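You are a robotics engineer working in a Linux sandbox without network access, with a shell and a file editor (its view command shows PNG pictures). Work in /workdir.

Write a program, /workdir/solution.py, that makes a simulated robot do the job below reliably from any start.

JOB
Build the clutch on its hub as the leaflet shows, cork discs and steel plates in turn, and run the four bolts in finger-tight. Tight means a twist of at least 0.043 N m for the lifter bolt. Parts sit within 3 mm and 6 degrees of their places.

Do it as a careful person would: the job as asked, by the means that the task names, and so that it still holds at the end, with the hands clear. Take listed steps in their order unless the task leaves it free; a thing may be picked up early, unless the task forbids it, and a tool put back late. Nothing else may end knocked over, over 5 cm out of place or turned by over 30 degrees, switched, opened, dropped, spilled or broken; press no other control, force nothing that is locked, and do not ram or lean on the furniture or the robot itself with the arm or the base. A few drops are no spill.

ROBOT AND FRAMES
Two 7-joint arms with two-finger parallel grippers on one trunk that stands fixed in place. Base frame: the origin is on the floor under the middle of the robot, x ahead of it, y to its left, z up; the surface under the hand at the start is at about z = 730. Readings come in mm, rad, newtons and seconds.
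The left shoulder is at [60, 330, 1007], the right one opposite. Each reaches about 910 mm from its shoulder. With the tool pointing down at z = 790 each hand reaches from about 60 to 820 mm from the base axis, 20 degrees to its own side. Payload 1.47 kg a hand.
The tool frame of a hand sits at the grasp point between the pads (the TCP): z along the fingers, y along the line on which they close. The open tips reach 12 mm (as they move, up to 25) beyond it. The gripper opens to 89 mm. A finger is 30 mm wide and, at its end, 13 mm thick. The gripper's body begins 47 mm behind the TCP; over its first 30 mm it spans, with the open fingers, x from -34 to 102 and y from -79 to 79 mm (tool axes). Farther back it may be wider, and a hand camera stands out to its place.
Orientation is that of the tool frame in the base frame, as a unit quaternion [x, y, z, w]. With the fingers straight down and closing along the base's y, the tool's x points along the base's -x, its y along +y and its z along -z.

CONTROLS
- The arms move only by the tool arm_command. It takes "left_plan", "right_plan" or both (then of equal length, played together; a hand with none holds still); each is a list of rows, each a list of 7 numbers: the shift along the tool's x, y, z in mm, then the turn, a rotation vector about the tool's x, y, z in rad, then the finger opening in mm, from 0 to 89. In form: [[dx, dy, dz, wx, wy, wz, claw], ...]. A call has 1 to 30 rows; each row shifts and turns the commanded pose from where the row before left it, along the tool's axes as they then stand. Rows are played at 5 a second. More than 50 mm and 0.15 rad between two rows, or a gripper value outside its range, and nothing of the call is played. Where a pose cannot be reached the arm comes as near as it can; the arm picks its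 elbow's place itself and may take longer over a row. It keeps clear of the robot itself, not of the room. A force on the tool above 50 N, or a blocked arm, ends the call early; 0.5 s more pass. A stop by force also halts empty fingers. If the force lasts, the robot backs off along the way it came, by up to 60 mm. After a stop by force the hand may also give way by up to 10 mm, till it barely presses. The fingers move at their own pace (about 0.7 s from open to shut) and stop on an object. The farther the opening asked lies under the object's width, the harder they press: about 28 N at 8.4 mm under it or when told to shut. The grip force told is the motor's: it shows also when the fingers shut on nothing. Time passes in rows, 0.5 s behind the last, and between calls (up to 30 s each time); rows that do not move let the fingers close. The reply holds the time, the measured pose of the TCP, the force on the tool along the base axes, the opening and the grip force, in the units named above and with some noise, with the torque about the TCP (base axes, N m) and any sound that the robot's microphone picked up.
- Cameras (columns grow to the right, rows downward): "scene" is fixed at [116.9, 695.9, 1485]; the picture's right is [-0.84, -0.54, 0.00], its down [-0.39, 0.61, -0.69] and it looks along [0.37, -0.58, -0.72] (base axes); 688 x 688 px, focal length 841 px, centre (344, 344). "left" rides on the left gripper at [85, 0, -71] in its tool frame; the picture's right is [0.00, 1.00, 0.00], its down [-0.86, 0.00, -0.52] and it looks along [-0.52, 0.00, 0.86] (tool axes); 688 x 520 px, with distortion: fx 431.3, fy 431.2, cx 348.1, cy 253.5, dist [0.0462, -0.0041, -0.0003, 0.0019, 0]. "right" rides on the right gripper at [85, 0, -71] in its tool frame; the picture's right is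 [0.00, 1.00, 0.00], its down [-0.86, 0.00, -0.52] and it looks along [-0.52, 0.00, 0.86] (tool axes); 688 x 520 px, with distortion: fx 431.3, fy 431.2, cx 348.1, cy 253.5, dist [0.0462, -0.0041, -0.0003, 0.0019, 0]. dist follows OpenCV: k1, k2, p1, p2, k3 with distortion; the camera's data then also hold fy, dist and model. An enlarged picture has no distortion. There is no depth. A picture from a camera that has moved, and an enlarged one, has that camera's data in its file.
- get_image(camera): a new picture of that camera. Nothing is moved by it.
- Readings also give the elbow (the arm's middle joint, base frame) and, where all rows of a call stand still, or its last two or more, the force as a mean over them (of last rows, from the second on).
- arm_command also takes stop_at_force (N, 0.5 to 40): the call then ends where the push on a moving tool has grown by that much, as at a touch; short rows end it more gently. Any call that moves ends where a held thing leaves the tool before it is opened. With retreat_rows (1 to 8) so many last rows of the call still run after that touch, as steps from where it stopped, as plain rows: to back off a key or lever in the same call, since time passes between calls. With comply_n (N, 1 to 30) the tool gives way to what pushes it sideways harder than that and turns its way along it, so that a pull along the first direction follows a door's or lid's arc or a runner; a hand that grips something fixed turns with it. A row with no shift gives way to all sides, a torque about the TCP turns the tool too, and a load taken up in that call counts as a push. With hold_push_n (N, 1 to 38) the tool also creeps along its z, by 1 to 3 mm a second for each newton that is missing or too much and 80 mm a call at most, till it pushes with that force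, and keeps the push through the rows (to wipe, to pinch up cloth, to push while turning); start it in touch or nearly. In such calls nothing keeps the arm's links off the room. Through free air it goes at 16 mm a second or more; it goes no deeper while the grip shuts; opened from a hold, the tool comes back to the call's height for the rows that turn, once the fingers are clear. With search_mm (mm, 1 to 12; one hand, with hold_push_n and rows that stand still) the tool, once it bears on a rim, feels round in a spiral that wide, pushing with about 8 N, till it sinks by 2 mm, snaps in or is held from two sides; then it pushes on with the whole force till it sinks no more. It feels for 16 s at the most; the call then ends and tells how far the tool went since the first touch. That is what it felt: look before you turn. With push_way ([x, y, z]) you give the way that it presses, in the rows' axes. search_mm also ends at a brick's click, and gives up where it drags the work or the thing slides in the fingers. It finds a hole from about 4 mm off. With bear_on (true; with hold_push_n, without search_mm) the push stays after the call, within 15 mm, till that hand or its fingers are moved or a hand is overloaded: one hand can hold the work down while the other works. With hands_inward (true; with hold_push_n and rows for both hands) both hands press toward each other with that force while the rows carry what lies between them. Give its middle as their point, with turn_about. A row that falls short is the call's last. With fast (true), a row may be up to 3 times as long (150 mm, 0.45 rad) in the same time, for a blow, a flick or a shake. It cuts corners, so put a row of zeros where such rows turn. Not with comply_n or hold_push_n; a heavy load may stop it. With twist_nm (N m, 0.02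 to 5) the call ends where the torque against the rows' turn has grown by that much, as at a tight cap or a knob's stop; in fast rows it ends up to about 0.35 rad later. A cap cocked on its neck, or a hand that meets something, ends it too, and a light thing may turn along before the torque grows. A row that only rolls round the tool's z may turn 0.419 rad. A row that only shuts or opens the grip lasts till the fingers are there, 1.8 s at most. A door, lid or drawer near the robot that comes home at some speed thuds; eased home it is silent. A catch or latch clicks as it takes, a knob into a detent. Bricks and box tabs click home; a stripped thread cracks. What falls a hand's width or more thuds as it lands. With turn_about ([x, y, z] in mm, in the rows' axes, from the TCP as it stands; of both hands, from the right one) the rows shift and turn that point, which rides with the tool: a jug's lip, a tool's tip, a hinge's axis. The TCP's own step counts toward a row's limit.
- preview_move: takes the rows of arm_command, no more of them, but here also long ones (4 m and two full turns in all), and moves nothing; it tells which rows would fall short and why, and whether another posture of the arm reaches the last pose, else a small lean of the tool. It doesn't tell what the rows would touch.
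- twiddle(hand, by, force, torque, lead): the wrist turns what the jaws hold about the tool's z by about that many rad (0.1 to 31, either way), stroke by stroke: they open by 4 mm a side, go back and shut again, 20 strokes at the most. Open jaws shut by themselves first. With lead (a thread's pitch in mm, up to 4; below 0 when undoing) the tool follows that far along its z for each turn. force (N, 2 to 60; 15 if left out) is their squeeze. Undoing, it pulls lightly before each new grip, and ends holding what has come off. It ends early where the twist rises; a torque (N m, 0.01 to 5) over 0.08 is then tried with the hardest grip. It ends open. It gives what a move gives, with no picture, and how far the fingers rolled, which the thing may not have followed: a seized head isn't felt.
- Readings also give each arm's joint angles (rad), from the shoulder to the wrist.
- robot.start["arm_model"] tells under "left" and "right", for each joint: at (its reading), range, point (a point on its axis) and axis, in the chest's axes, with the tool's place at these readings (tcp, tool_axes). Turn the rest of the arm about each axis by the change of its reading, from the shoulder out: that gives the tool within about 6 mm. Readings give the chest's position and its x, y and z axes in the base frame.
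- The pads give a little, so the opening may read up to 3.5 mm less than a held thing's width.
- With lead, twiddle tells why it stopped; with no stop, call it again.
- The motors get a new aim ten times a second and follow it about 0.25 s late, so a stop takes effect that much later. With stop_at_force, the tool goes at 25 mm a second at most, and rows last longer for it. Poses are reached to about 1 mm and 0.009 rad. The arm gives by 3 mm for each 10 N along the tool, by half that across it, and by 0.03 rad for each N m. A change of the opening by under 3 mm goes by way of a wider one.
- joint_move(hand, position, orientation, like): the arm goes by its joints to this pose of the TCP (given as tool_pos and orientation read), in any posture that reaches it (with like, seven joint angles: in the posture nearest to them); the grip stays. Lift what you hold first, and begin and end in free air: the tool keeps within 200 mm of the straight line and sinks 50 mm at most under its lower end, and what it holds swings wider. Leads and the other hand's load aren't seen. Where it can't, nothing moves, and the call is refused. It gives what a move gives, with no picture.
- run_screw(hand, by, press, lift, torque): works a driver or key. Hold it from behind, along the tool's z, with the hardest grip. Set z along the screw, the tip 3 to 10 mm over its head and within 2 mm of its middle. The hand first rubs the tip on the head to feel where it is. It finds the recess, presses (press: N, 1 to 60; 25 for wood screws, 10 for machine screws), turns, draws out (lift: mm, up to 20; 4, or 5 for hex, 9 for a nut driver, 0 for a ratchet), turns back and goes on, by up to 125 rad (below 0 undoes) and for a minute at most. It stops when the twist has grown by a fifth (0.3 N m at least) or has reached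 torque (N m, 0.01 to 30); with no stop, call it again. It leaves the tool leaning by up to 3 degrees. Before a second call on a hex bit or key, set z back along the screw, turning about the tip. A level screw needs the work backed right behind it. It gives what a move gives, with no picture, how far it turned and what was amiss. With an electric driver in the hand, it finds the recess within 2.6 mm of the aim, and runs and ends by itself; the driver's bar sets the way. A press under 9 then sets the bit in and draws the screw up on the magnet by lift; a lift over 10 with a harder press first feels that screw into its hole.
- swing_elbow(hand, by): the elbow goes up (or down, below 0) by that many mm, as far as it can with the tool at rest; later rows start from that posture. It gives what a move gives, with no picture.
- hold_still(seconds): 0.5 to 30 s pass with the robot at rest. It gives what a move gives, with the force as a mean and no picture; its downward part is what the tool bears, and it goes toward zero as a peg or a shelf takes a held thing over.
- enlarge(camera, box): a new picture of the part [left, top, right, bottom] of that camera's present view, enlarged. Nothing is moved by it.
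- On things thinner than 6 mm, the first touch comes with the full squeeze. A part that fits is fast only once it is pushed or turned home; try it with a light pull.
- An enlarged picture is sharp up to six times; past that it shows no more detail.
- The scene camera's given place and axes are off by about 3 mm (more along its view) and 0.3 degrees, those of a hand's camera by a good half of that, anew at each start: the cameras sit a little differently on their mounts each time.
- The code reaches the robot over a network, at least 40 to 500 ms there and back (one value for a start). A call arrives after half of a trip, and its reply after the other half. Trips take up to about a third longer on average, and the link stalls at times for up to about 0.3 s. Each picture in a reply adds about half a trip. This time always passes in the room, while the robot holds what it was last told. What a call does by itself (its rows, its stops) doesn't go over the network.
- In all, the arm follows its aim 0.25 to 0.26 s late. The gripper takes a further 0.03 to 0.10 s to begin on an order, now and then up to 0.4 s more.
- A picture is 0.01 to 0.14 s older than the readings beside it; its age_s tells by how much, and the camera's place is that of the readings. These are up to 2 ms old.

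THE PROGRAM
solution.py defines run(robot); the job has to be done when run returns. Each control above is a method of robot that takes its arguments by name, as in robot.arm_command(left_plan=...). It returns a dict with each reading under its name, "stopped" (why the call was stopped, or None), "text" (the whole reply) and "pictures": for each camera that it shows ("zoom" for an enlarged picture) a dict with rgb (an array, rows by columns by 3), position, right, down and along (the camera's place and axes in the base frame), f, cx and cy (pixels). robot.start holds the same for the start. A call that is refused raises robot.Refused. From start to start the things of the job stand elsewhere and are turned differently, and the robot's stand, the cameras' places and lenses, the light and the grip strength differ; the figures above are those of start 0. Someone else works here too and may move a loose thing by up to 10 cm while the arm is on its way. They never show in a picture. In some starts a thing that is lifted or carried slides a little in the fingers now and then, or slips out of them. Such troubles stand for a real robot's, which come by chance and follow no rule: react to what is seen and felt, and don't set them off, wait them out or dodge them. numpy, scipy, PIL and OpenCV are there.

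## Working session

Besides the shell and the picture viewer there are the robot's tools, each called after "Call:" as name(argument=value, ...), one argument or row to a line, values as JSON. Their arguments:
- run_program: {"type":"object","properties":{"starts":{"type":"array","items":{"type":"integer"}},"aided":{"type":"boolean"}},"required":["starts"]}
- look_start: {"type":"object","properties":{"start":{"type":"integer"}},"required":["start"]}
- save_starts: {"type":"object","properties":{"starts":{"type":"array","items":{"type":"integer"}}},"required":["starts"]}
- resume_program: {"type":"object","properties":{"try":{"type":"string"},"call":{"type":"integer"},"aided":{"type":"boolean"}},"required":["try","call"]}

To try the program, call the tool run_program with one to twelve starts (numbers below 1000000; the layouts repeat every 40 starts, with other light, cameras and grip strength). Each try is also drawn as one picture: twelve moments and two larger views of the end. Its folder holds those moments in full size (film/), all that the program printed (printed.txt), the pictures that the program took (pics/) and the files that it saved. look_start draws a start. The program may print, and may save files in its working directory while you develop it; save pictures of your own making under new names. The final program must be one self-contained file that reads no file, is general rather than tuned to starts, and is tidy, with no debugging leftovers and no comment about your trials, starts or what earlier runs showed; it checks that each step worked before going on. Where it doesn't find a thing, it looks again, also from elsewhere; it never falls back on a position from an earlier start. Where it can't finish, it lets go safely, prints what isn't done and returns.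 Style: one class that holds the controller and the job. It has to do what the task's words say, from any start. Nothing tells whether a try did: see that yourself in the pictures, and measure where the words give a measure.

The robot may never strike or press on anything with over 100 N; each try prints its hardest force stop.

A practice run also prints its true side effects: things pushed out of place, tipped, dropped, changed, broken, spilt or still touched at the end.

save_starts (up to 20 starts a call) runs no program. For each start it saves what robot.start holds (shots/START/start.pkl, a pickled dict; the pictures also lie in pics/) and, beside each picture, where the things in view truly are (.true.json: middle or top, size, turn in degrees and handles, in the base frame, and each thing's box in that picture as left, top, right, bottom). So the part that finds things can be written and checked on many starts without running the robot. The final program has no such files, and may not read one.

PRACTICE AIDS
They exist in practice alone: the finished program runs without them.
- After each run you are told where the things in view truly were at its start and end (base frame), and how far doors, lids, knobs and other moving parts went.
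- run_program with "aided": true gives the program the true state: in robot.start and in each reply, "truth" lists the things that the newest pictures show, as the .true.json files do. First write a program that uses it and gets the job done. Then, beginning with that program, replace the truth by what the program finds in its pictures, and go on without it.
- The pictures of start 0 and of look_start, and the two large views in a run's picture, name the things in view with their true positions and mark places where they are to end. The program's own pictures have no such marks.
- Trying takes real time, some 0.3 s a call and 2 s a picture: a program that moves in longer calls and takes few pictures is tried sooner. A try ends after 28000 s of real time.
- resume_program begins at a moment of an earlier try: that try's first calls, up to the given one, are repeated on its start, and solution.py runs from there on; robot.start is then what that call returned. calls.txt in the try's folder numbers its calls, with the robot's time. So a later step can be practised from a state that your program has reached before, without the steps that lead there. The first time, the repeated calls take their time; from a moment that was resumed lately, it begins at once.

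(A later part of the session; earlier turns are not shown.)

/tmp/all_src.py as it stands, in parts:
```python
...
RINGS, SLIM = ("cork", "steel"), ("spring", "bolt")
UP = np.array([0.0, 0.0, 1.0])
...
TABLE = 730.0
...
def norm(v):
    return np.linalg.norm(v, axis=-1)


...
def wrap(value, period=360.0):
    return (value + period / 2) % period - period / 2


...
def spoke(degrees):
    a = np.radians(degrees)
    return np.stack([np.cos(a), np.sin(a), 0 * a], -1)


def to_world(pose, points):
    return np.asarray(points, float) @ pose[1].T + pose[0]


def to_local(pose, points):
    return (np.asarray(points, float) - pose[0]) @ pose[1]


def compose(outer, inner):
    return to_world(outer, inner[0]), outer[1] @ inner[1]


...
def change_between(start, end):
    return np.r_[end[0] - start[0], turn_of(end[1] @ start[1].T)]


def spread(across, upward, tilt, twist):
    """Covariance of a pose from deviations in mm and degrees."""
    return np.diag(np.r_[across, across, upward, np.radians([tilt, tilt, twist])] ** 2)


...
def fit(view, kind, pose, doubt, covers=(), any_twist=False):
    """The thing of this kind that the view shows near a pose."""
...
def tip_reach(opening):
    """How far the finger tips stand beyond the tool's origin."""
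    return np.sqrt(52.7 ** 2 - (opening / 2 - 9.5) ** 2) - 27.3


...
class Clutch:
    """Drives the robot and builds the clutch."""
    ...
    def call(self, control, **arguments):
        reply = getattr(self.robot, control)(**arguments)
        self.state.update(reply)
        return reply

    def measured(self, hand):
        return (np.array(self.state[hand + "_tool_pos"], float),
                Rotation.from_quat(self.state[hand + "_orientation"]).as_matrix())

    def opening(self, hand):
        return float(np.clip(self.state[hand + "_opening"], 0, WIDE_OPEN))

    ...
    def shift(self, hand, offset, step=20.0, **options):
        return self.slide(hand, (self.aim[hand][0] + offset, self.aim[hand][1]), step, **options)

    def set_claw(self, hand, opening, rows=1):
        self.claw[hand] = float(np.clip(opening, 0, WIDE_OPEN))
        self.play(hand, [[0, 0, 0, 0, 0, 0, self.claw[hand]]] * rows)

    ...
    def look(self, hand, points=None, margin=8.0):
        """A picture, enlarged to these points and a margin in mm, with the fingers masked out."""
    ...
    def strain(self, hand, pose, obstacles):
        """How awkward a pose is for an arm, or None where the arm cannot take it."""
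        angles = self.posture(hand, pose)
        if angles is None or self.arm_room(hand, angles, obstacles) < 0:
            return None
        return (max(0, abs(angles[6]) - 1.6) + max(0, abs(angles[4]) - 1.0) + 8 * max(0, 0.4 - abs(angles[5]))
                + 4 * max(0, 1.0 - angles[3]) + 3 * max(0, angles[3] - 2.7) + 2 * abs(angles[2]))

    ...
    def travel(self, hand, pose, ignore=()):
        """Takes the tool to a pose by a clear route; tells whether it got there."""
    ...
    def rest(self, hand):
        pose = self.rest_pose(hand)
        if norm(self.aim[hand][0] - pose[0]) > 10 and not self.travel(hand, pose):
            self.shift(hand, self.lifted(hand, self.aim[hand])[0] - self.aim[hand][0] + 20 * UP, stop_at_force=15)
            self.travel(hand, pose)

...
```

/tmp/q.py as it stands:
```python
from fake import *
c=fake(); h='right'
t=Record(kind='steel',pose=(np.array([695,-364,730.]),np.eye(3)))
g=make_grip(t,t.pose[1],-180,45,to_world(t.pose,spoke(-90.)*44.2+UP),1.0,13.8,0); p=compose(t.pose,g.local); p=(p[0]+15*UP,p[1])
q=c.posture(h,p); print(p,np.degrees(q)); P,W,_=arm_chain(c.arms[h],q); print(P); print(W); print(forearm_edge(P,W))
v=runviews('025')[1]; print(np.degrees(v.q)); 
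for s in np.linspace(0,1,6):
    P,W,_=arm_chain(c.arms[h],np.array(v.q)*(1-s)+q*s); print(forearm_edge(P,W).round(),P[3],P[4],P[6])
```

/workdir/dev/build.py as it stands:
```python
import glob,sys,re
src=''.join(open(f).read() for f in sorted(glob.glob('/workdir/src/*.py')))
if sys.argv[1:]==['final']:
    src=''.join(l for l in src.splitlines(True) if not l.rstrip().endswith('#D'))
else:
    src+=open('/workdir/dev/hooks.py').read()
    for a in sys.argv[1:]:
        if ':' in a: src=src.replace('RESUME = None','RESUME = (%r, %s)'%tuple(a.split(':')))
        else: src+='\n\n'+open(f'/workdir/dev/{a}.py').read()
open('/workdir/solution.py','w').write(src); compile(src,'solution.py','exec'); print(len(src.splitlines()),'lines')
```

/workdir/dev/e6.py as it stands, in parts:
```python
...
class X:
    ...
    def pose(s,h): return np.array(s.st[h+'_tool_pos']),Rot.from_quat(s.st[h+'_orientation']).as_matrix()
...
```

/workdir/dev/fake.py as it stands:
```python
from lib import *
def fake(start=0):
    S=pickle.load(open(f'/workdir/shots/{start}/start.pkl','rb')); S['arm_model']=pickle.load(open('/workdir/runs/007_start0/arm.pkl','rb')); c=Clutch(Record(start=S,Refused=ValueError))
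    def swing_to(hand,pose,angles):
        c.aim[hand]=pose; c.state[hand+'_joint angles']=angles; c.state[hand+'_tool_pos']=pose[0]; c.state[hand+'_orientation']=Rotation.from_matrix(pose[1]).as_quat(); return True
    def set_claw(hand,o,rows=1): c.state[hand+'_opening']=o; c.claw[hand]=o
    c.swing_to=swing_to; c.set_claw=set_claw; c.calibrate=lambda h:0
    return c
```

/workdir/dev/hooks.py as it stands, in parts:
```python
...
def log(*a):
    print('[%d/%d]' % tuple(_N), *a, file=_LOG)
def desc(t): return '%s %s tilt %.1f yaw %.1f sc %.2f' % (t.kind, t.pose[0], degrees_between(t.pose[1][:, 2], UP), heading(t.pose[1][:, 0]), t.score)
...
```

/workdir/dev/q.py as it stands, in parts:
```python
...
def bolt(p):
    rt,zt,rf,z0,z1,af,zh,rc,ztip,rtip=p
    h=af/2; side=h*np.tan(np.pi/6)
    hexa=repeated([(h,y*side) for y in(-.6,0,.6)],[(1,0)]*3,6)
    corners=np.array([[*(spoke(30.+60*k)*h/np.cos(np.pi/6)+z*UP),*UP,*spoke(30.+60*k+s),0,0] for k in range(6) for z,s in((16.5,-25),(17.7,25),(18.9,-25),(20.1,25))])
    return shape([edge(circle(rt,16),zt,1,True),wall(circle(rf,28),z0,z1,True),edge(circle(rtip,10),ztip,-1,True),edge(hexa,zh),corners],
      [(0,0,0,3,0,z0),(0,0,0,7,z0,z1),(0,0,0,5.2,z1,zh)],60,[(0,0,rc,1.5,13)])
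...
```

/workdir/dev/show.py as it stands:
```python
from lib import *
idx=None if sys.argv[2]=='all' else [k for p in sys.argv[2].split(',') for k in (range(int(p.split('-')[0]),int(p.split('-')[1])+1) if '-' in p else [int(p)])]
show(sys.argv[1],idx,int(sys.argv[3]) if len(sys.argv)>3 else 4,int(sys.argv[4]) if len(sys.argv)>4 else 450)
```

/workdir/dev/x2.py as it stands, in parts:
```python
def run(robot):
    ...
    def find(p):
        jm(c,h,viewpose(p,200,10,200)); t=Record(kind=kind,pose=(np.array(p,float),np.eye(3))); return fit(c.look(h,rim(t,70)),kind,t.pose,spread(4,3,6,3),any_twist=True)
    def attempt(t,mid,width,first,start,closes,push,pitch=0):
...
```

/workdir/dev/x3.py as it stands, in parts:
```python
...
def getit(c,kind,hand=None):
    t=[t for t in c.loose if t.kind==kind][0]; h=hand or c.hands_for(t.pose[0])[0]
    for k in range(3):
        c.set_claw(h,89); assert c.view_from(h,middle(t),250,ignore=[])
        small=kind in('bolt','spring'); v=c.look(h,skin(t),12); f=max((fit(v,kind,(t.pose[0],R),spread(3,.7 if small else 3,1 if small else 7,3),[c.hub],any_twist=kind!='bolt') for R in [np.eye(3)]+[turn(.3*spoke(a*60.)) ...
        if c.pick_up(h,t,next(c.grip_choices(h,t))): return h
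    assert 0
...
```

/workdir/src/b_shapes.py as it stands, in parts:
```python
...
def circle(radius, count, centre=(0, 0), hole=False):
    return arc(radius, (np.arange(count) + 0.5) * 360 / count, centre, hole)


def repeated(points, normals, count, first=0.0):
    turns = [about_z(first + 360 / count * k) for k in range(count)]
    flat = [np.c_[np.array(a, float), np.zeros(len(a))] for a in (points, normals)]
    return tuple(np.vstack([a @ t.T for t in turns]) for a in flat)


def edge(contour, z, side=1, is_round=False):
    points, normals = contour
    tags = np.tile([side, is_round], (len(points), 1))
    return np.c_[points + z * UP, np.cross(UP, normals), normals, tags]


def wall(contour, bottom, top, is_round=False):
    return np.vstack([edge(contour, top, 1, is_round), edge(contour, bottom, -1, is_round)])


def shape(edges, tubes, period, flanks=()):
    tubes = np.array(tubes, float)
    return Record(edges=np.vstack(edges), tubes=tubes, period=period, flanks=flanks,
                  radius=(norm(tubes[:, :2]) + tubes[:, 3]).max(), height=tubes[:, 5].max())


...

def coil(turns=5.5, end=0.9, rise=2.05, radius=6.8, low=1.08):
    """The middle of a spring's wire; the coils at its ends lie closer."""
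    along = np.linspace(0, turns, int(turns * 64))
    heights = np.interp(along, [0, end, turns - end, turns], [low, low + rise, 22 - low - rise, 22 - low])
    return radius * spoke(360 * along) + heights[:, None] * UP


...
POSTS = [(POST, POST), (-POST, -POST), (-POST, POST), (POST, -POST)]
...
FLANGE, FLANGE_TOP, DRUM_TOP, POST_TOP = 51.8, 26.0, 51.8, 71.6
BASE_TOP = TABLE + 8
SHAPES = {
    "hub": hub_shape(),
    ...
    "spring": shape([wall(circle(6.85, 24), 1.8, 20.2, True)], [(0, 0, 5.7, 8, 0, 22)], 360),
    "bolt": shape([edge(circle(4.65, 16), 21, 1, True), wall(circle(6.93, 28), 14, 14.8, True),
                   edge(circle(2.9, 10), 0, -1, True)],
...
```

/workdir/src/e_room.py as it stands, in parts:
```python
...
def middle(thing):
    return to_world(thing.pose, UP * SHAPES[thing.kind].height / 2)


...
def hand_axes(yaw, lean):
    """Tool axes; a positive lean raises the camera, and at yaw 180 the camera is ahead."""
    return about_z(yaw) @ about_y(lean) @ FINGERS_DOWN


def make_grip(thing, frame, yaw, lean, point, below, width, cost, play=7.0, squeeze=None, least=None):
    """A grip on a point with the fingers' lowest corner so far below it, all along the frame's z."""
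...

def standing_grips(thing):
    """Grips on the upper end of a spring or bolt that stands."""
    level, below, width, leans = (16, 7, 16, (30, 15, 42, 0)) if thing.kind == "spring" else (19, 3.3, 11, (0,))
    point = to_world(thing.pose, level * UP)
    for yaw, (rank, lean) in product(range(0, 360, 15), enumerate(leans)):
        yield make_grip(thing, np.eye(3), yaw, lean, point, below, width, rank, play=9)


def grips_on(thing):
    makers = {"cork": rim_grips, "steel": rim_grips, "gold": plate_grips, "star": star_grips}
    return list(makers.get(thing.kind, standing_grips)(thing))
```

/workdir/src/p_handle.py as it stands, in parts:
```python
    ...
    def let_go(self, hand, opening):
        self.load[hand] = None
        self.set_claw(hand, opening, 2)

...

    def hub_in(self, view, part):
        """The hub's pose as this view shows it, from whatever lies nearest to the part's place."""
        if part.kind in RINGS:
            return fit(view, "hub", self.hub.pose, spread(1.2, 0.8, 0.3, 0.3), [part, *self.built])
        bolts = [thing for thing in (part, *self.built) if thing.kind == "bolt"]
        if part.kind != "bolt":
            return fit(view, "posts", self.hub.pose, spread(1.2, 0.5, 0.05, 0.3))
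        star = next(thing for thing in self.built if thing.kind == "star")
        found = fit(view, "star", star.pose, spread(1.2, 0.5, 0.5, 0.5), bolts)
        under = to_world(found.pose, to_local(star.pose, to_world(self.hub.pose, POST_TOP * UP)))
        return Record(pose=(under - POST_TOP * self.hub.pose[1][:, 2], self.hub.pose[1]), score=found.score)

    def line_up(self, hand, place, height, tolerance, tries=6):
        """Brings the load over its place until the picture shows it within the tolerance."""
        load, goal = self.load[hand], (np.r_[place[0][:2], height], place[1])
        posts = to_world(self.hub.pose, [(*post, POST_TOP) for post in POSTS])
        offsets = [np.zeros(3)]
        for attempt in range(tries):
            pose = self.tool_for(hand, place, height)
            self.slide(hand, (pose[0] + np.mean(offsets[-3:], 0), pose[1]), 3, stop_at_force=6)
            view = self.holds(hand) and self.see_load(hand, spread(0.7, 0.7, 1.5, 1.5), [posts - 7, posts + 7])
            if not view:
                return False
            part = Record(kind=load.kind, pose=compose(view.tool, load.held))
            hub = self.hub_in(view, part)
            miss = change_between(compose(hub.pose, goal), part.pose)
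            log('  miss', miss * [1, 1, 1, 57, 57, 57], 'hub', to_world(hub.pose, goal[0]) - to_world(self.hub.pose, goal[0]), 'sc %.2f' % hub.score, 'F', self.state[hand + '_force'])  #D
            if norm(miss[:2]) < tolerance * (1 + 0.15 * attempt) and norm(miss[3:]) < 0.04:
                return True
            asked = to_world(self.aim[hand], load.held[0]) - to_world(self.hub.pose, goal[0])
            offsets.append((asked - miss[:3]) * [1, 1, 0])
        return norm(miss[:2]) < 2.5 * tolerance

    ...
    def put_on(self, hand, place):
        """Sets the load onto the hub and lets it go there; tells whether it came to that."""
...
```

View /workdir/view/a.png

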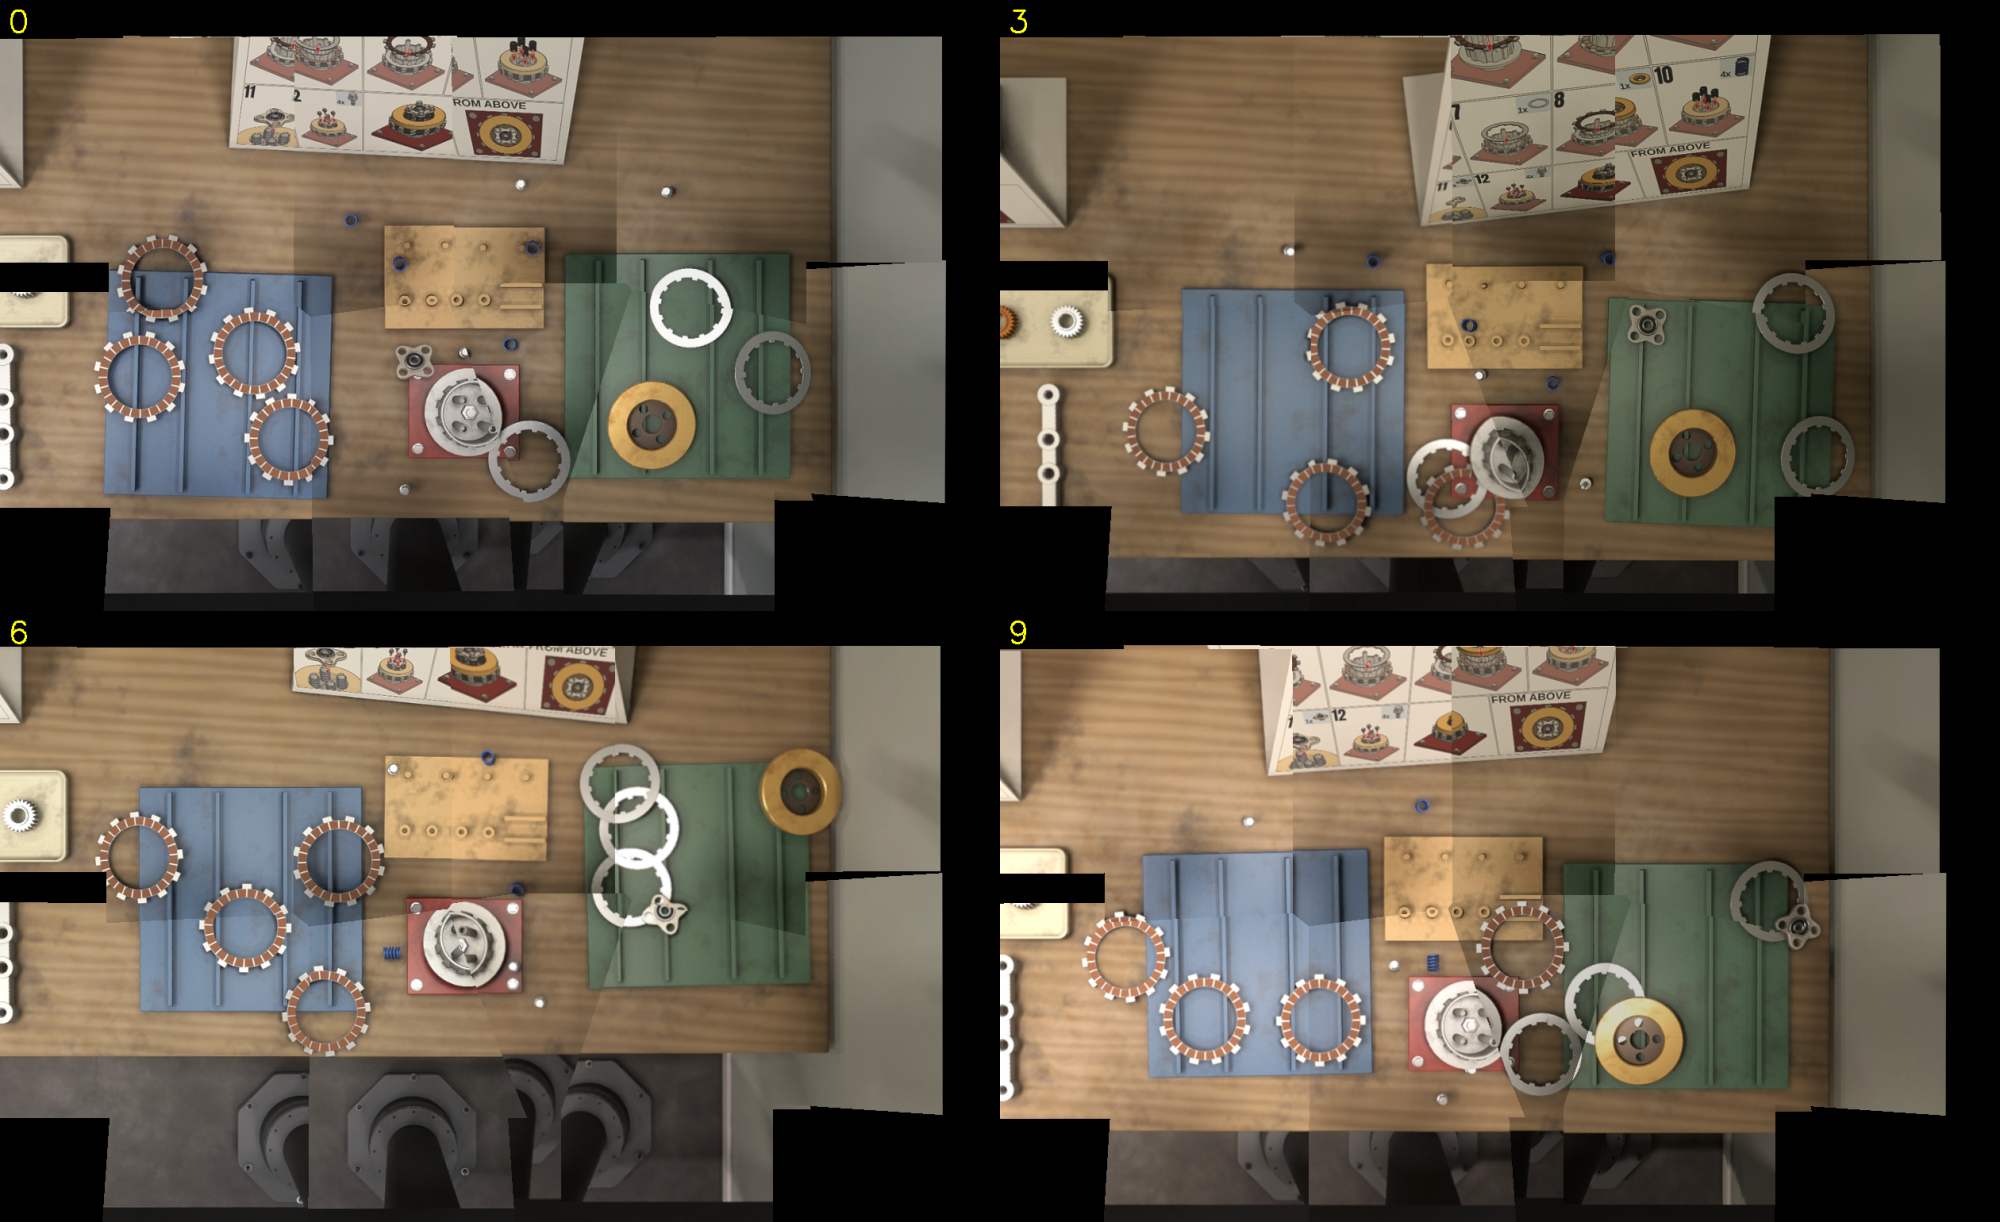

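View /workdir/start0/pics/000_scene.png

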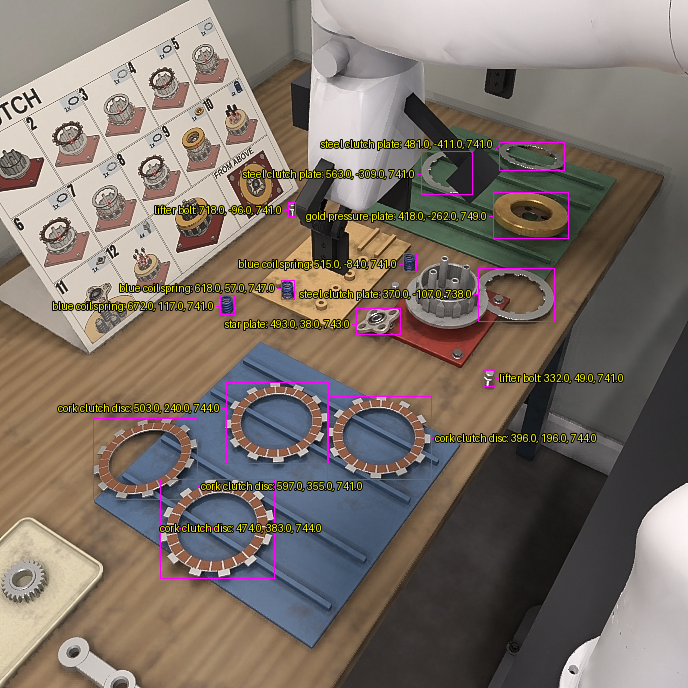

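```bash
cd /workdir && cat runs/036_start0/log.txt | cut -c1-400; cat runs/036_start0/printed.txt | tail -20; tail -5 runs/032_start0/log.txt | cut -c1-300; tail -8 runs/033_start0/log.txt | cut -c1-400; tail -4 runs/036_start0/calls.txt | cut -c1-200; ls runs/036_start0
```

```text
[433/1] tip in star [14.64 14.51  9.75] tilt 0.4 [0.6, 0.6, -0.5] [-0.01, 0.01, 0.0]
[434/2] tip in star [14.66 14.55  9.75] tilt 0.4 [0.6, 0.6, -0.5] [-0.01, 0.01, 0.0]
[435/2] twiddle STOP the twist at the wrist rose to the torque asked for
[435/2] fingers rolled: 0.0 | strokes: 2 | stopped: the twist at the wrist rose to the torque asked for
[436/3] tip in star [14.63 14.5   9.72] tilt 0.5 [0.6, -0.2, 0.8] [-0.02, 0.0, 0.01]
[437/4] tip in star [14.66 14.51  9.73] tilt 0.5 [0.6, -0.2, 0.8] [-0.02, 0.0, 0.01]
[438/4] twiddle STOP the twist at the wrist rose to the torque asked for
[438/4] fingers rolled: 0.0 | strokes: 2 | stopped: the twist at the wrist rose to the torque asked for
[439/5] tip in star [14.67 14.46  9.73] tilt 0.5 [0.4, -0.2, 0.0] [-0.01, -0.01, 0.0]
[440/6] tip in star [14.67 14.45  9.74] tilt 0.5 [0.4, -0.2, 0.0] [-0.01, -0.01, 0.0]
[441/6] twiddle STOP the twist at the wrist rose to the torque asked for
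[441/6] fingers rolled: 0.017 | strokes: 2 | stopped: the twist at the wrist rose to the torque asked for
[442/7] tip in star [14.73 14.24  9.75] tilt 0.4 [0.7, -0.5, -0.1] [0.02, 0.04, -0.03]
[444/7] travel left 1 [418.79  64.85 880.85] [ 30.  -8.  -0. 152. 113.  29.  97.]
[445/7] True
[446/8] bolt [444.67 -10.72 798.34] tilt 0.2 yaw -0.0 sc 0.40 star [430.19 -25.62 805.87] tilt 0.8 yaw -0.1 sc 0.81
[419/13]   load sc 0.64 slid [-0.2   0.01 -0.17  0.13  0.85  0.02] opening 11.7 27.7
[419/13]   miss [ 0.19  0.42  0.03 -0.73 -0.35 -0.  ] hub [-0.62 -0.09 -0.03] sc 0.77 F [0.4, 0.2, 0.3]
[420/13] arm_command STOP stopped in row 8 (left hand): touch
[420/13]   sank 8.0 of 14.0 [0.7, -0.3, 0.2]
[420/13] PUT True
[428/3] fingers rolled: 0.192 | strokes: 2 | stopped: the twist at the wrist rose to the torque asked for
[429/4] bolt [444.04  -9.88 798.42] tilt 0.5 yaw 34.1 sc 0.47 [14.24 15.72 60.42] star [429.74 -24.98 806.32] tilt 0.9 yaw 0.0 sc 0.78 tool [ 14.7  16.  102.4] [0.3, -0.6, -1.1] [0.01, 0.01, -0.01] 16.0 -23.605861159389917
[430/4] twiddle STOP the twist at the wrist rose to the torque asked for
[430/4] fingers rolled: 0.0 | strokes: 2 | stopped: the twist at the wrist rose to the torque asked for
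[431/5] bolt [444.14  -9.91 798.18] tilt 0.3 yaw 33.5 sc 0.48 [14.34 15.69 60.18] star [429.8  -24.88 806.16] tilt 1.0 yaw -0.1 sc 0.81 tool [ 14.7  16.1 102.4] [0.9, 0.4, 0.3] [-0.02, -0.04, -0.03] 16.0 -24.006931615981493
[432/5] twiddle STOP the twist at the wrist rose to the torque asked for
[432/5] fingers rolled: 0.0 | strokes: 2 | stopped: the twist at the wrist rose to the torque asked for
[433/6] bolt [444.16  -9.86 798.27] tilt 0.3 yaw 33.4 sc 0.49 [14.36 15.74 60.27] star [429.83 -24.85 806.22] tilt 0.9 yaw -0.0 sc 0.79 tool [ 14.7  16.1 102.5] [0.0, -0.2, -0.5] [0.0, -0.02, -0.01] 16.0 -24.17881895452074
443 718.3 s arm_command
444 719.7 s arm_command
445 723.1 s joint_move
446 723.2 s enlarge
calls.txt
film
film.png
log.txt
pics
printed.txt
solution.py
states.pk
views.pk
```

```bash
cd /workdir/dev && python3 q.py
```

```text
bolt [332.29  49.58 729.7 ] tilt 0.1 yaw 6.3 sc 0.72
bolt [332.21  49.05 728.72] tilt 0.2 yaw 8.6 sc 0.73
bolt [332.21  49.39 728.95] tilt 0.1 yaw 8.2 sc 0.71
bolt [331.81  49.02 755.03] tilt 0.7 yaw 8.1 sc 0.66
bolt [444.84 -10.38 798.69] tilt 0.1 yaw 21.4 sc 0.64
bolt [444.16 -10.2  798.36] tilt 0.0 yaw 20.7 sc 0.77
bolt [444.5  -10.27 802.04] tilt 0.1 yaw -25.9 sc 0.79
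0.7338597252356538
0.7559019202779431 [ 4.45 22.    7.   14.   15.15 10.   21.4   2.65  0.9   2.9 ]
bolt [332.29  49.59 729.36] tilt 0.1 yaw 7.4 sc 0.73
bolt [332.27  49.27 728.34] tilt 0.1 yaw 8.4 sc 0.78
bolt [332.29  49.64 728.63] tilt 0.2 yaw 8.3 sc 0.74
bolt [331.89  49.19 754.84] tilt 0.8 yaw 8.3 sc 0.77
bolt [444.82 -10.42 798.67] tilt 0.1 yaw 21.1 sc 0.66
bolt [444.06 -10.02 798.05] tilt 0.1 yaw 20.9 sc 0.80
bolt [444.56 -10.39 801.86] tilt 0.2 yaw -25.3 sc 0.81
```

View /workdir/view/a.png

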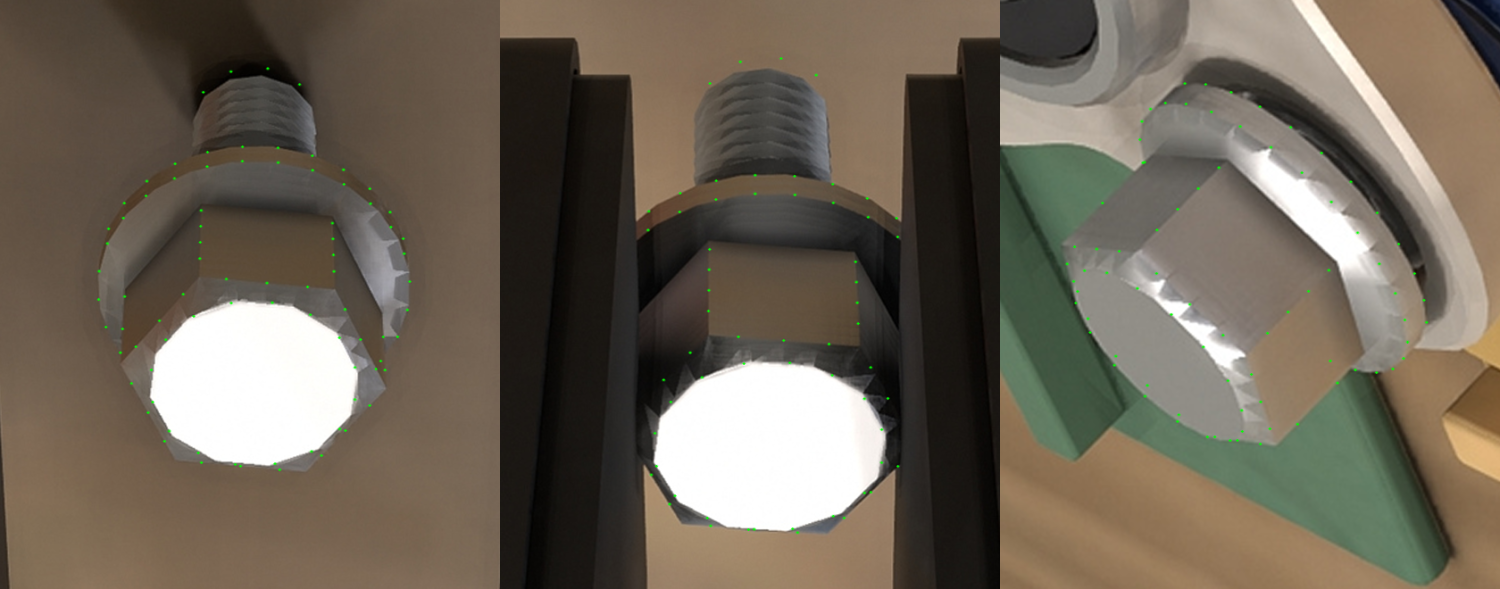

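```bash
cd /workdir && python3 - <<'E'
import re
p='src/b_shapes.py'; s=open(p).read()
a=s.index('    "bolt": shape('); s=s[:a]+'    "bolt": bolt_shape(),\n}\n'
s=s.replace('def coil(turns','''def bolt_shape():
    corners = [[*(5.77 * spoke(angle) + z * UP), *UP, *spoke(angle + slant), 0, 0]
               for angle in np.arange(30.0, 360, 60) for z, slant in ((15.5, -25), (16.7, 25), (17.9, -25), (19.1, 25))]
    edges = [edge(circle(4.45, 16), 21, 1, True), wall(circle(7, 28), 13, 14.15, True),
             edge(circle(2.9, 10), 0.4, -1, True), corners,
             edge(repeated([(5, -1.73), (5, 0), (5, 1.73)], [(1, 0)] * 3, 6), 20.4)]
    return shape(edges, [(0, 0, 0, 3, 0, 13), (0, 0, 0, 7, 13, 14.15), (0, 0, 0, 5.2, 14.15, 20.4)], 60,
                 [(0, 0, 2.8, 1, 12)])


def coil(turns''')
open(p,'w').write(s)
p='src/e_room.py'; s=open(p).read()
s=s.replace('else (19, 3.3, 11, (0,))','else (18, 3.3, 11, (0,))')
open(p,'w').write(s)
E
sed -n 1,200p runs/032_start0/log.txt | cut -c1-260
```

```text
[378/0] travel left 1 [493.61  88.35 894.94] [ 22.   5.  -0. 127.  30.  43. -89.]
[380/1] seen star [491.61  36.65 739.6 ] tilt 23.7 yaw 2.8 sc 0.77
[380/1] grip left star cost 0.1 room 3.9 at [492.61  36.7  741.89] below 2.0 width 46.4 z [-0.4  -0.02 -0.92] of 7
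[381/1] travel left 2 [507.28  37.41 775.4 ] [28. 42. -0. 88. 13. 71. 25.]
[384/2]   again star [490.84  37.78 739.  ] tilt 23.7 yaw 2.8 sc 0.79 moved [-0.77  1.12 -0.6 ]
[386/3]   again star [490.73  37.48 738.93] tilt 23.7 yaw 2.8 sc 0.75 moved [-0.11 -0.3  -0.06]
[386/3]   close in [ 0.52  0.36 -0.14] depth 1.9 of 2.0 aside 0.3 push -0.4
[387/3]   shut 47.0 27.9 [-0.6, 0.0, 0.9]
[389/4]   load sc 0.73 slid [ 0.1  -0.44 -0.    0.96  0.37 -0.19] opening 47.0 27.6
[389/4] turns [(21.0, 69.1), (21.3, 69.1), (22.3, 69.1), (22.7, 69.1)]
[389/4] travel left 2 [430.38 -25.32 849.77] [ 44.  16.  -0. 117.   1.  46.  43.]
[393/5]   load sc 0.71 slid [ 0.19 -0.02  0.1   0.07 -0.07  0.16] opening 47.0 27.0
[393/5]   miss [ 2.31 -0.68 -0.46  0.19  0.1   0.01] hub [-2.17 -0.12  0.38] sc 0.43 F [-1.0, -0.2, -0.5]
[395/6]   load sc 0.72 slid [ 0.02  0.01 -0.01  0.06  0.02  0.05] opening 47.0 27.6
[395/6]   miss [ 1.22 -1.32 -0.43 -0.03 -0.08 -0.06] hub [-1.85  1.27  0.45] sc 0.36 F [0.5, 0.1, -0.4]
[397/7]   load sc 0.72 slid [ 0.06  0.01 -0.06  0.    0.05 -0.02] opening 47.0 27.2
[397/7]   miss [ 0.15 -0.56 -0.34 -0.05 -0.11 -0.01] hub [-1.73  1.08  0.37] sc 0.37 F [-0.6, -0.5, -0.3]
[398/7]   sank 4.1 of 4.5 [0.2, -0.5, 0.1]
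[398/7] PUT True
[401/7] travel left 1 [442.59 -24.99 919.3 ] [ 41.  16.  -0. 105.   4.  64.  39.]
[403/8] RESULT star [430.17 -25.06 807.06] tilt 0.4 yaw -0.0 sc 0.82 [ 0.42 -0.15 68.21] for [ 0.   0.  68.5]
[404/8] travel left 1 [281.65  49.61 892.14] [ 60. -23.   0. 156. -31.  39.  83.]
[406/9] seen bolt [332.26  49.57 730.02] tilt 0.0 yaw -0.0 sc 0.66
[406/9] grip left bolt cost 0.0 room 10.0 at [332.26  49.58 749.02] below 3.3 width 11 z [-0. -0. -1.] of 23
[407/9] travel left 2 [332.26  49.58 785.97] [ 46.   5.   0. 145.   0.  29. -59.]
[410/10]   again bolt [332.23  48.93 729.7 ] tilt 1.2 yaw -0.0 sc 0.56 moved [-0.03 -0.64 -0.32]
[412/11]   again bolt [332.33  49.63 730.23] tilt 1.2 yaw -0.0 sc 0.47 moved [0.1  0.69 0.53]
[412/11]   close in [-0.73 -0.79 -1.15] depth 4.5 of 3.3 aside 0.5 push 0.2
[413/11]   shut 11.7 28.0 [-0.5, 0.4, -0.9]
[415/12]   load sc 0.55 slid [-0.04  0.09  0.16  1.18 -1.77  0.01] opening 11.7 27.4
[415/12] turns [(15.8, 62.6), (15.8, 62.6), (15.9, 62.6), (15.9, 62.6)]
[415/12] travel left 2 [444.98 -10.47 868.59] [ 41.  14.   0. 116.   3.  49. -36.]
[419/13]   load sc 0.64 slid [-0.2   0.01 -0.17  0.13  0.85  0.02] opening 11.7 27.7
[419/13]   miss [ 0.19  0.42  0.03 -0.73 -0.35 -0.  ] hub [-0.62 -0.09 -0.03] sc 0.77 F [0.4, 0.2, 0.3]
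[420/13] arm_command STOP stopped in row 8 (left hand): touch
[420/13]   sank 8.0 of 14.0 [0.7, -0.3, 0.2]
[420/13] PUT True
```

```bash
cd /workdir && python3 - <<'E'
p='src/p_handle.py'; s=open(p).read()
a=s.index('    def hub_in('); b=s.index('    def line_up(')
s=s[:a]+'''    def hub_in(self, view, part):
        """The hub's pose as this view shows it, from whatever lies nearest to the part's place."""
        if part.kind in RINGS:
            return fit(view, "hub", self.hub.pose, spread(1.2, 0.8, 0.3, 0.3), [part, *self.built])
        if part.kind in ("gold", "spring"):
            return fit(view, "posts", self.hub.pose, spread(1.2, 0.5, 0.05, 0.3))
        mark = next(thing for thing in self.built if thing.kind == ("gold" if part.kind == "star" else "star"))
        covers = [thing for thing in (part, *self.built) if thing.kind == part.kind]
        found = fit(view, mark.kind, mark.pose, spread(1.2, 0.5, 0.5, 0.5), covers)
        return Record(pose=(self.hub.pose[0] + found.pose[0] - mark.pose[0], self.hub.pose[1]), score=found.score)

'''+s[b:]
s+='''
    def centre_on(self, hand, bolt):
        """Sets the open fingers round the head of a bolt in its post; gives the height of the bolt's tip."""
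        for _ in range(4):
            view = self.look(hand, to_world(self.hub.pose, [(*post, POST_TOP + 6) for post in POSTS]), 12)
            hub = self.hub_in(view, bolt)
            seat = to_local(self.hub.pose, bolt.pose[0])
            found = fit(view, "bolt", (to_world(hub.pose, seat), bolt.pose[1]), spread(0.5, 2, 3, 3), any_twist=True)
            height = to_local(hub.pose, found.pose[0])[2]
            log('  centre', desc(found), to_local(hub.pose, found.pose[0]), 'hub sc %.2f' % hub.score)  #D
            if min(found.score, hub.score) < 0.4:
                return None
            bolt.pose = (to_world(self.hub.pose, [*seat[:2], height]), found.pose[1])
            miss = to_world(hub.pose, [*seat[:2], height + 15.7]) - to_world(view.tool, tip_reach(10) * UP)
            log('    miss', miss, self.state[hand + '_force'])  #D
            if norm(miss[:2]) < 0.8 and abs(miss[2]) < 0.7:
                break
            self.shift(hand, 0.8 * miss, 2, stop_at_force=6)
        return height

    def run_in(self, hand, bolt):
        """Turns a bolt with the fingers until it is down on its post and tight; tells whether it is."""
        for _ in range(8):
            reply = self.call("twiddle", hand=hand, by=31, force=15, torque=0.12, lead=1.0)
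            self.load[hand], self.aim[hand], self.claw[hand] = None, self.measured(hand), self.opening(hand)
            height = self.centre_on(hand, bolt)
            if height is None:
                return False
            if "twist" in (reply["stopped"] or "") and reply["fingers rolled"] < 0.3 and height < BOLT_SEAT + 1.2:
                return True
        return False
'''
open(p,'w').write(s)
p='src/b_shapes.py'; s=open(p).read()
s=s.replace('BASE_TOP = TABLE + 8\n','BASE_TOP, BOLT_SEAT = TABLE + 8, 61.3\n'); open(p,'w').write(s)
p='src/e_room.py'; s=open(p).read()
a=s.index('def standing_grips'); b=s.index('def grips_on')
s=s[:a]+'''def standing_grips(thing):
    """Grips on the upper end of a spring that stands, or on the flats of a bolt's head."""
    if thing.kind == "spring":
        point = middle(thing) + 5 * UP
        for yaw, (rank, lean) in product(range(0, 360, 15), enumerate((30, 15, 42, 0))):
            yield make_grip(thing, np.eye(3), yaw, lean, point, 7, 16, rank, play=9)
    else:
        point = to_world(thing.pose, 18.5 * UP)
        for yaw in range(0, 360, 15):
            yield make_grip(thing, thing.pose[1], yaw, 0, point, 3, 10.5, abs(wrap(yaw - 30, 60)) / 15, play=9)


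'''+s[b:]
open(p,'w').write(s)
p='dev/x3.py'; s=open(p).read(); s=s.replace("any_twist=kind!='bolt'","any_twist=True"); open(p,'w').write(s)
E
cat > dev/x5.py <<'E'
def run(robot):
    c=Clutch(robot); h='left'
    for k in range(4):
        place=(np.array([*POSTS[k],BOLT_SEAT]),np.eye(3))
        if k:
            h=getit(c,'bolt'); ok=c.put_on(h,place); log('PUT',ok)
        b=Record(kind='bolt',pose=compose(c.hub.pose,(np.array([*POSTS[k],66]),np.eye(3))))
        log('RUN IN',c.run_in(h,b)); c.built.append(b); c.shift(h,30*UP); c.set_claw(h,89)
    c.rest('left'); c.rest('right')
E
python3 dev/build.py x3 x5 032_start0:422; sed -n 418,424p runs/032_start0/calls.txt | cut -c1-100
```

```text
1276 lines
418 508.5 s arm_command
419 508.6 s enlarge
420 510.8 s arm_command
421 510.9 s enlarge
422 512.0 s hold_still
423 512.1 s enlarge
```

Call:
resume_program(
  try="032_start0",
  call=422,
)

```text
start 0: the program crashed; ended at 672 s after 16 calls; force stops 0; side effects: none; picture: runs/037_start0/film.png
truly, at the start (base frame, mm): cork clutch disc middle [474.0, 383.0, 744.0], turned 106.0 degrees; steel clutch plate middle [481.0, -411.0, 741.0], turned -176.0 degrees; cork clutch disc middle [396.0, 196.0, 744.0], turned 178.0 degrees; steel clutch plate middle [370.0, -107.0, 738.0], turned -40.0 degrees; cork clutch disc middle [597.0, 355.0, 741.0], turned -44.0 degrees; steel clutch plate middle [563.0, -309.0, 741.0], turned -100.0 degrees; cork clutch disc middle [503.0, 240.0, 744.0], turned -172.0 degrees; gold pressure plate middle [418.0, -262.0, 749.0], turned 74.0 degrees; blue coil spring middle [515.0, -84.0, 741.0], turned -16.0 degrees; blue coil spring middle [641.0, -110.0, 747.0], turned 123.0 degrees; blue coil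 spring middle [672.0, 117.0, 741.0], turned -106.0 degrees; blue coil spring middle [618.0, 57.0, 747.0], turned -165.0 degrees; star plate middle [493.0, 38.0, 743.0], turned 93.0 degrees; lifter bolt middle [718.0, -96.0, 741.0], turned 109.0 degrees; lifter bolt middle [332.0, 49.0, 741.0], turned 38.0 degrees; lifter bolt middle [709.0, -281.0, 741.0], turned 83.0 degrees
truly, at the end (base frame, mm): cork clutch disc middle [430.0, -25.0, 775.0], turned 0.0 degrees; steel clutch plate middle [430.0, -24.0, 773.0], turned -89.0 degrees; cork clutch disc middle [430.0, -25.0, 766.0], turned 91.0 degrees; steel clutch plate middle [429.0, -25.0, 778.0], turned -31.0 degrees; cork clutch disc middle [429.0, -26.0, 780.0], turned -90.0 degrees; steel clutch plate middle [430.0, -25.0, 769.0], turned -29.0 degrees; cork clutch disc middle [430.0, -25.0, 771.0], turned -151.0 degrees; gold pressure plate middle [430.0, -25.0, 788.0], turned 90.0 degrees; blue coil spring middle [445.0, -11.0, 795.0], turned -17.0 degrees; blue coil spring middle [416.0, -10.0, 795.0], turned 156.0 degrees; blue coil spring middle [445.0, -41.0, 795.0], turned -135.0 degrees; blue coil spring middle [416.0, -40.0, 795.0], turned 179.0 degrees; star plate middle [430.0, -25.0, 810.0], turned 90.0 degrees; lifter bolt middle [445.0, -10.0, 810.0], turned 51.0 degrees; lifter bolt middle [504.0, -25.0, 741.0], turned 7.0 degrees; peg board middle [600.0, -25.0, 737.0], turned -90.0 degrees
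Traceback (most recent call last):
  File "solution.py", line 1273, in run
    h=getit(c,'bolt'); ok=c.put_on(h,place); log('PUT',ok)
  File "solution.py", line 1253, in getit
    if c.pick_up(h,t,next(c.grip_choices(h,t))): return h
                     ~~~~^^^^^^^^^^^^^^^^^^^^^
StopIteration
```

```bash
cd /workdir && cat runs/037_start0/log.txt | cut -c1-260; cd dev; python3 show.py 037 all 3 600
```

```text
[423/0] fingers rolled: 18.5 | strokes: 7
[424/1]   centre bolt [445.12 -10.28 803.29] tilt 0.5 yaw -26.1 sc 0.72 [14.91 14.88 65.1 ] hub sc 0.66
[424/1]     miss [ 0.04 -0.34  0.08] [-0.2, -0.1, 0.1]
[425/1] fingers rolled: 18.85 | strokes: 7
[426/2]   centre bolt [444.8   -9.6  800.14] tilt 0.6 yaw -30.0 sc 0.62 [14.87 14.91 62.21] hub sc 0.68
[426/2]     miss [-0.11  0.3   0.93] [-0.6, 0.1, -0.6]
[428/3]   centre bolt [444.6   -9.52 799.51] tilt 0.6 yaw -22.9 sc 0.65 [14.96 14.76 61.77] hub sc 0.72
[428/3]     miss [-0.3   0.69 -0.2 ] [0.4, 0.2, 0.0]
[429/3] twiddle STOP the twist at the wrist rose to the torque asked for
[429/3] fingers rolled: 0.209 | strokes: 2 | stopped: the twist at the wrist rose to the torque asked for
[430/4]   centre bolt [444.84 -10.08 798.41] tilt 0.3 yaw -39.1 sc 0.78 [14.83 14.88 60.82] hub sc 0.72
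[430/4]     miss [ 0.06  0.44 -1.5 ] [0.2, 0.4, -0.2]
[432/5]   centre bolt [444.89  -9.82 798.43] tilt 0.3 yaw -39.3 sc 0.76 [14.81 14.93 60.74] hub sc 0.72
[432/5]     miss [-0.    0.49 -0.66] [0.2, 0.7, -0.7]
[432/5] RUN IN True
[435/5] travel left 1 [430. 330. 960.] [  0. -19.   0. 137.   0.  62.   0.]
[436/5] travel right 1 [478.2  -68.5  897.14] [ 30.  -0.  -0. 137.  25.  27. -51.]
[438/6] seen bolt [503.54 -25.15 729.83] tilt 0.1 yaw -21.2 sc 0.79
```

View /workdir/view/a.png

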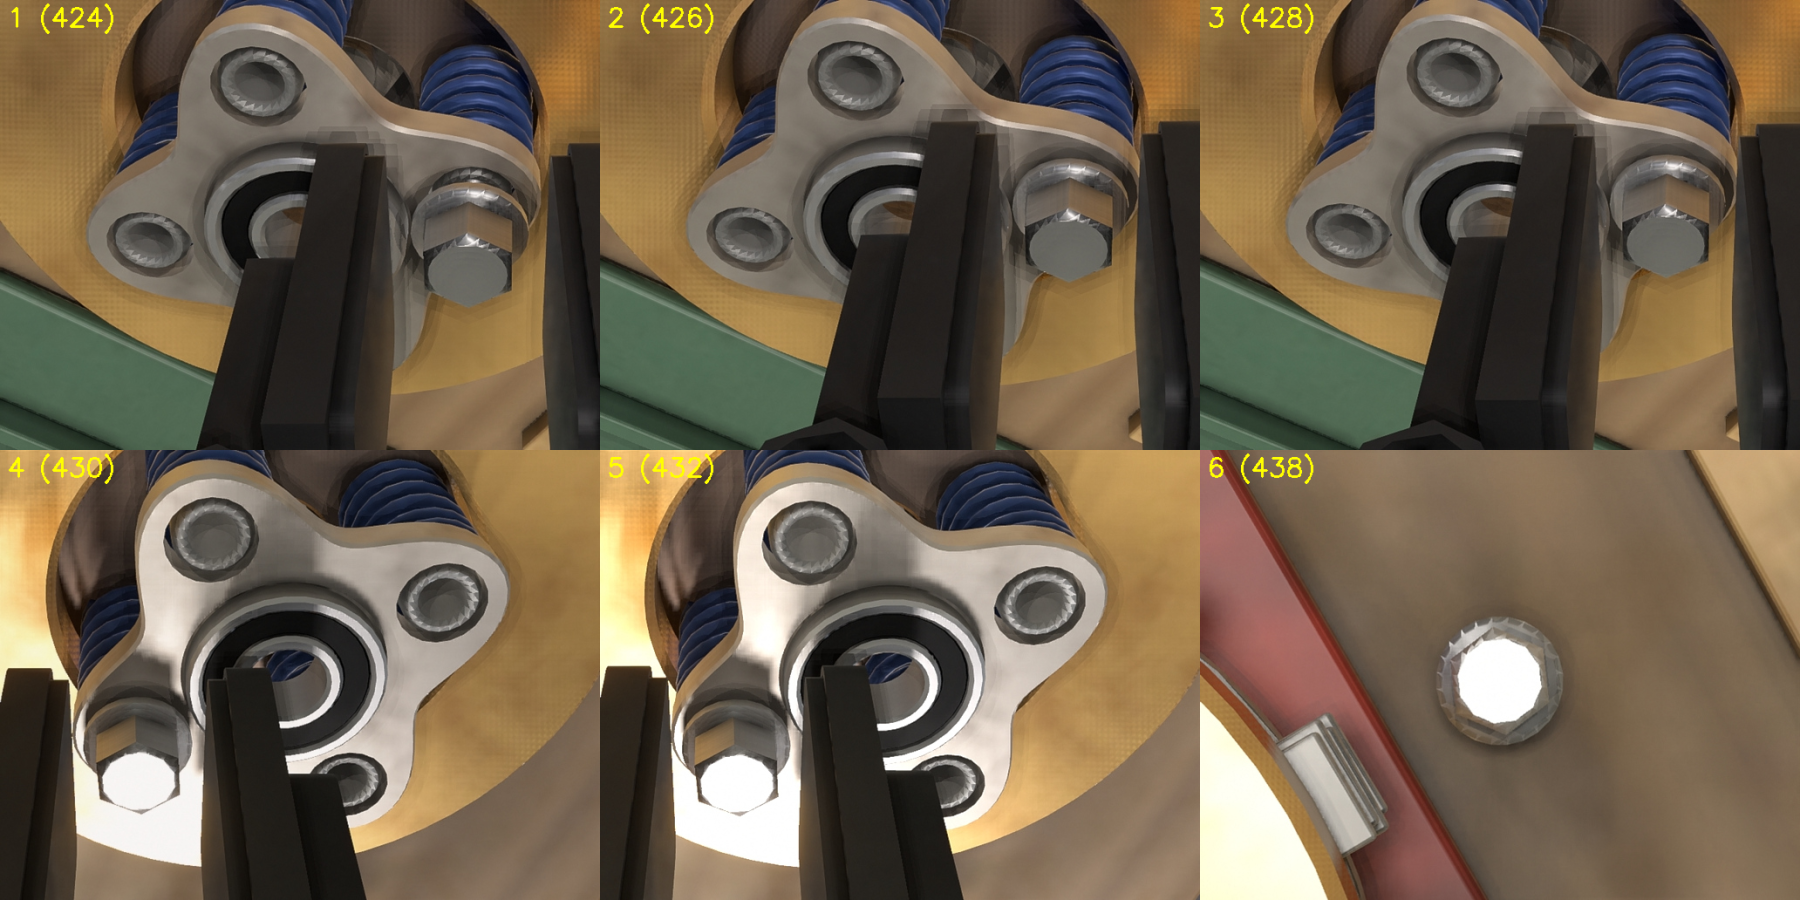

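```bash
cd /workdir && python3 - <<'E'
p='src/e_room.py'; s=open(p).read()
s=s.replace('''        for yaw in range(0, 360, 15):
            yield make_grip(thing, thing.pose[1], yaw, 0, point, 3, 10.5, abs(wrap(yaw - 30, 60)) / 15, play=9)
''','''        for yaw, (rank, lean) in product(range(0, 360, 15), enumerate((0, 15, 30, 42))):
            yield make_grip(thing, thing.pose[1], yaw, lean, point, 3.5, 10.5, rank + abs(wrap(yaw - 30, 60)) / 15, play=9)
''')
open(p,'w').write(s)
p='src/p_handle.py'; s=open(p).read()
a=s.index('    def centre_on(')
s=s[:a]+'''    def centre_on(self, hand, bolt):
        """Sets the open fingers round the head of a bolt in its post; gives the height of the bolt's tip."""
        for _ in range(5):
            view = self.look(hand, to_world(self.hub.pose, [(*post, POST_TOP + 6) for post in POSTS]), 12)
            hub = self.hub_in(view, bolt)
            seat = to_local(self.hub.pose, bolt.pose[0])
            found = fit(view, "bolt", (to_world(hub.pose, seat), bolt.pose[1]), spread(0.5, 2, 3, 3), any_twist=True)
            height = to_local(hub.pose, found.pose[0])[2]
            log('  centre', desc(found), to_local(hub.pose, found.pose[0]), 'hub sc %.2f' % hub.score)  #D
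            if min(found.score, hub.score) < 0.4:
                return None
            bolt.pose = (to_world(self.hub.pose, [*seat[:2], height]), found.pose[1])
            miss = to_world(hub.pose, [*seat[:2], height + 16]) - to_world(view.tool, tip_reach(10) * UP)
            log('    miss', miss, self.state[hand + '_force'])  #D
            if norm(miss[:2]) < 0.8 and abs(miss[2]) < 0.8:
                break
            self.shift(hand, miss * (0.8 if norm(miss) < 4 else 0.95), 2, stop_at_force=6)
        return height

    def run_in(self, hand, bolt):
        """Turns a bolt with the fingers until it is down on its post and tight; tells whether it is."""
        self.set_claw(hand, 18)
        obstacles, over = self.obstacles(hand), bolt.pose[0] + (tip_reach(10) + 26) * UP
        poses = [(over, hand_axes(yaw, 0)) for yaw in range(0, 360, 30)]
        poses = [pose for pose in poses if self.strain(hand, pose, obstacles) is not None]
        poses.sort(key=lambda pose: self.strain(hand, pose, obstacles) + norm(change_between(self.aim[hand], pose)[3:]))
        if not any(self.travel(hand, pose) for pose in poses[:3]):
            return False
        stuck = False
        for _ in range(8):
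            height = self.centre_on(hand, bolt)
            if height is None or stuck and height < BOLT_SEAT + 1.2:
                break
            reply = self.call("twiddle", hand=hand, by=31, force=15, torque=0.12, lead=1.0)
            self.aim[hand], self.claw[hand] = self.measured(hand), self.opening(hand)
            stuck = "twist" in (reply["stopped"] or "") and reply["fingers rolled"] < 0.3
        self.shift(hand, 25 * UP)
        return stuck and height is not None and height < BOLT_SEAT + 1.2
'''
open(p,'w').write(s)
p='src/b_shapes.py'; s=open(p).read()
s=s.replace('TABLE + 8, 61.3','TABLE + 8, 60.8'); open(p,'w').write(s)
E
cat > dev/x5.py <<'E'
def run(robot):
    c=Clutch(robot); h='left'
    for k in range(1,4):
        place=(np.array([*POSTS[k],BOLT_SEAT]),np.eye(3))
        h=getit(c,'bolt'); ok=c.put_on(h,place); log('PUT',ok); c.let_go(h,c.opening(h)+7); c.shift(h,20*UP)
        b=Record(kind='bolt',pose=compose(c.hub.pose,(np.array([*POSTS[k],68]),np.eye(3)))); c.built.append(b)
        log('RUN IN',c.run_in(h,b)); c.set_claw(h,89)
    c.rest('left'); c.rest('right')
E
python3 dev/build.py x3 x5 037_start0:435
```

```text
1283 lines
```

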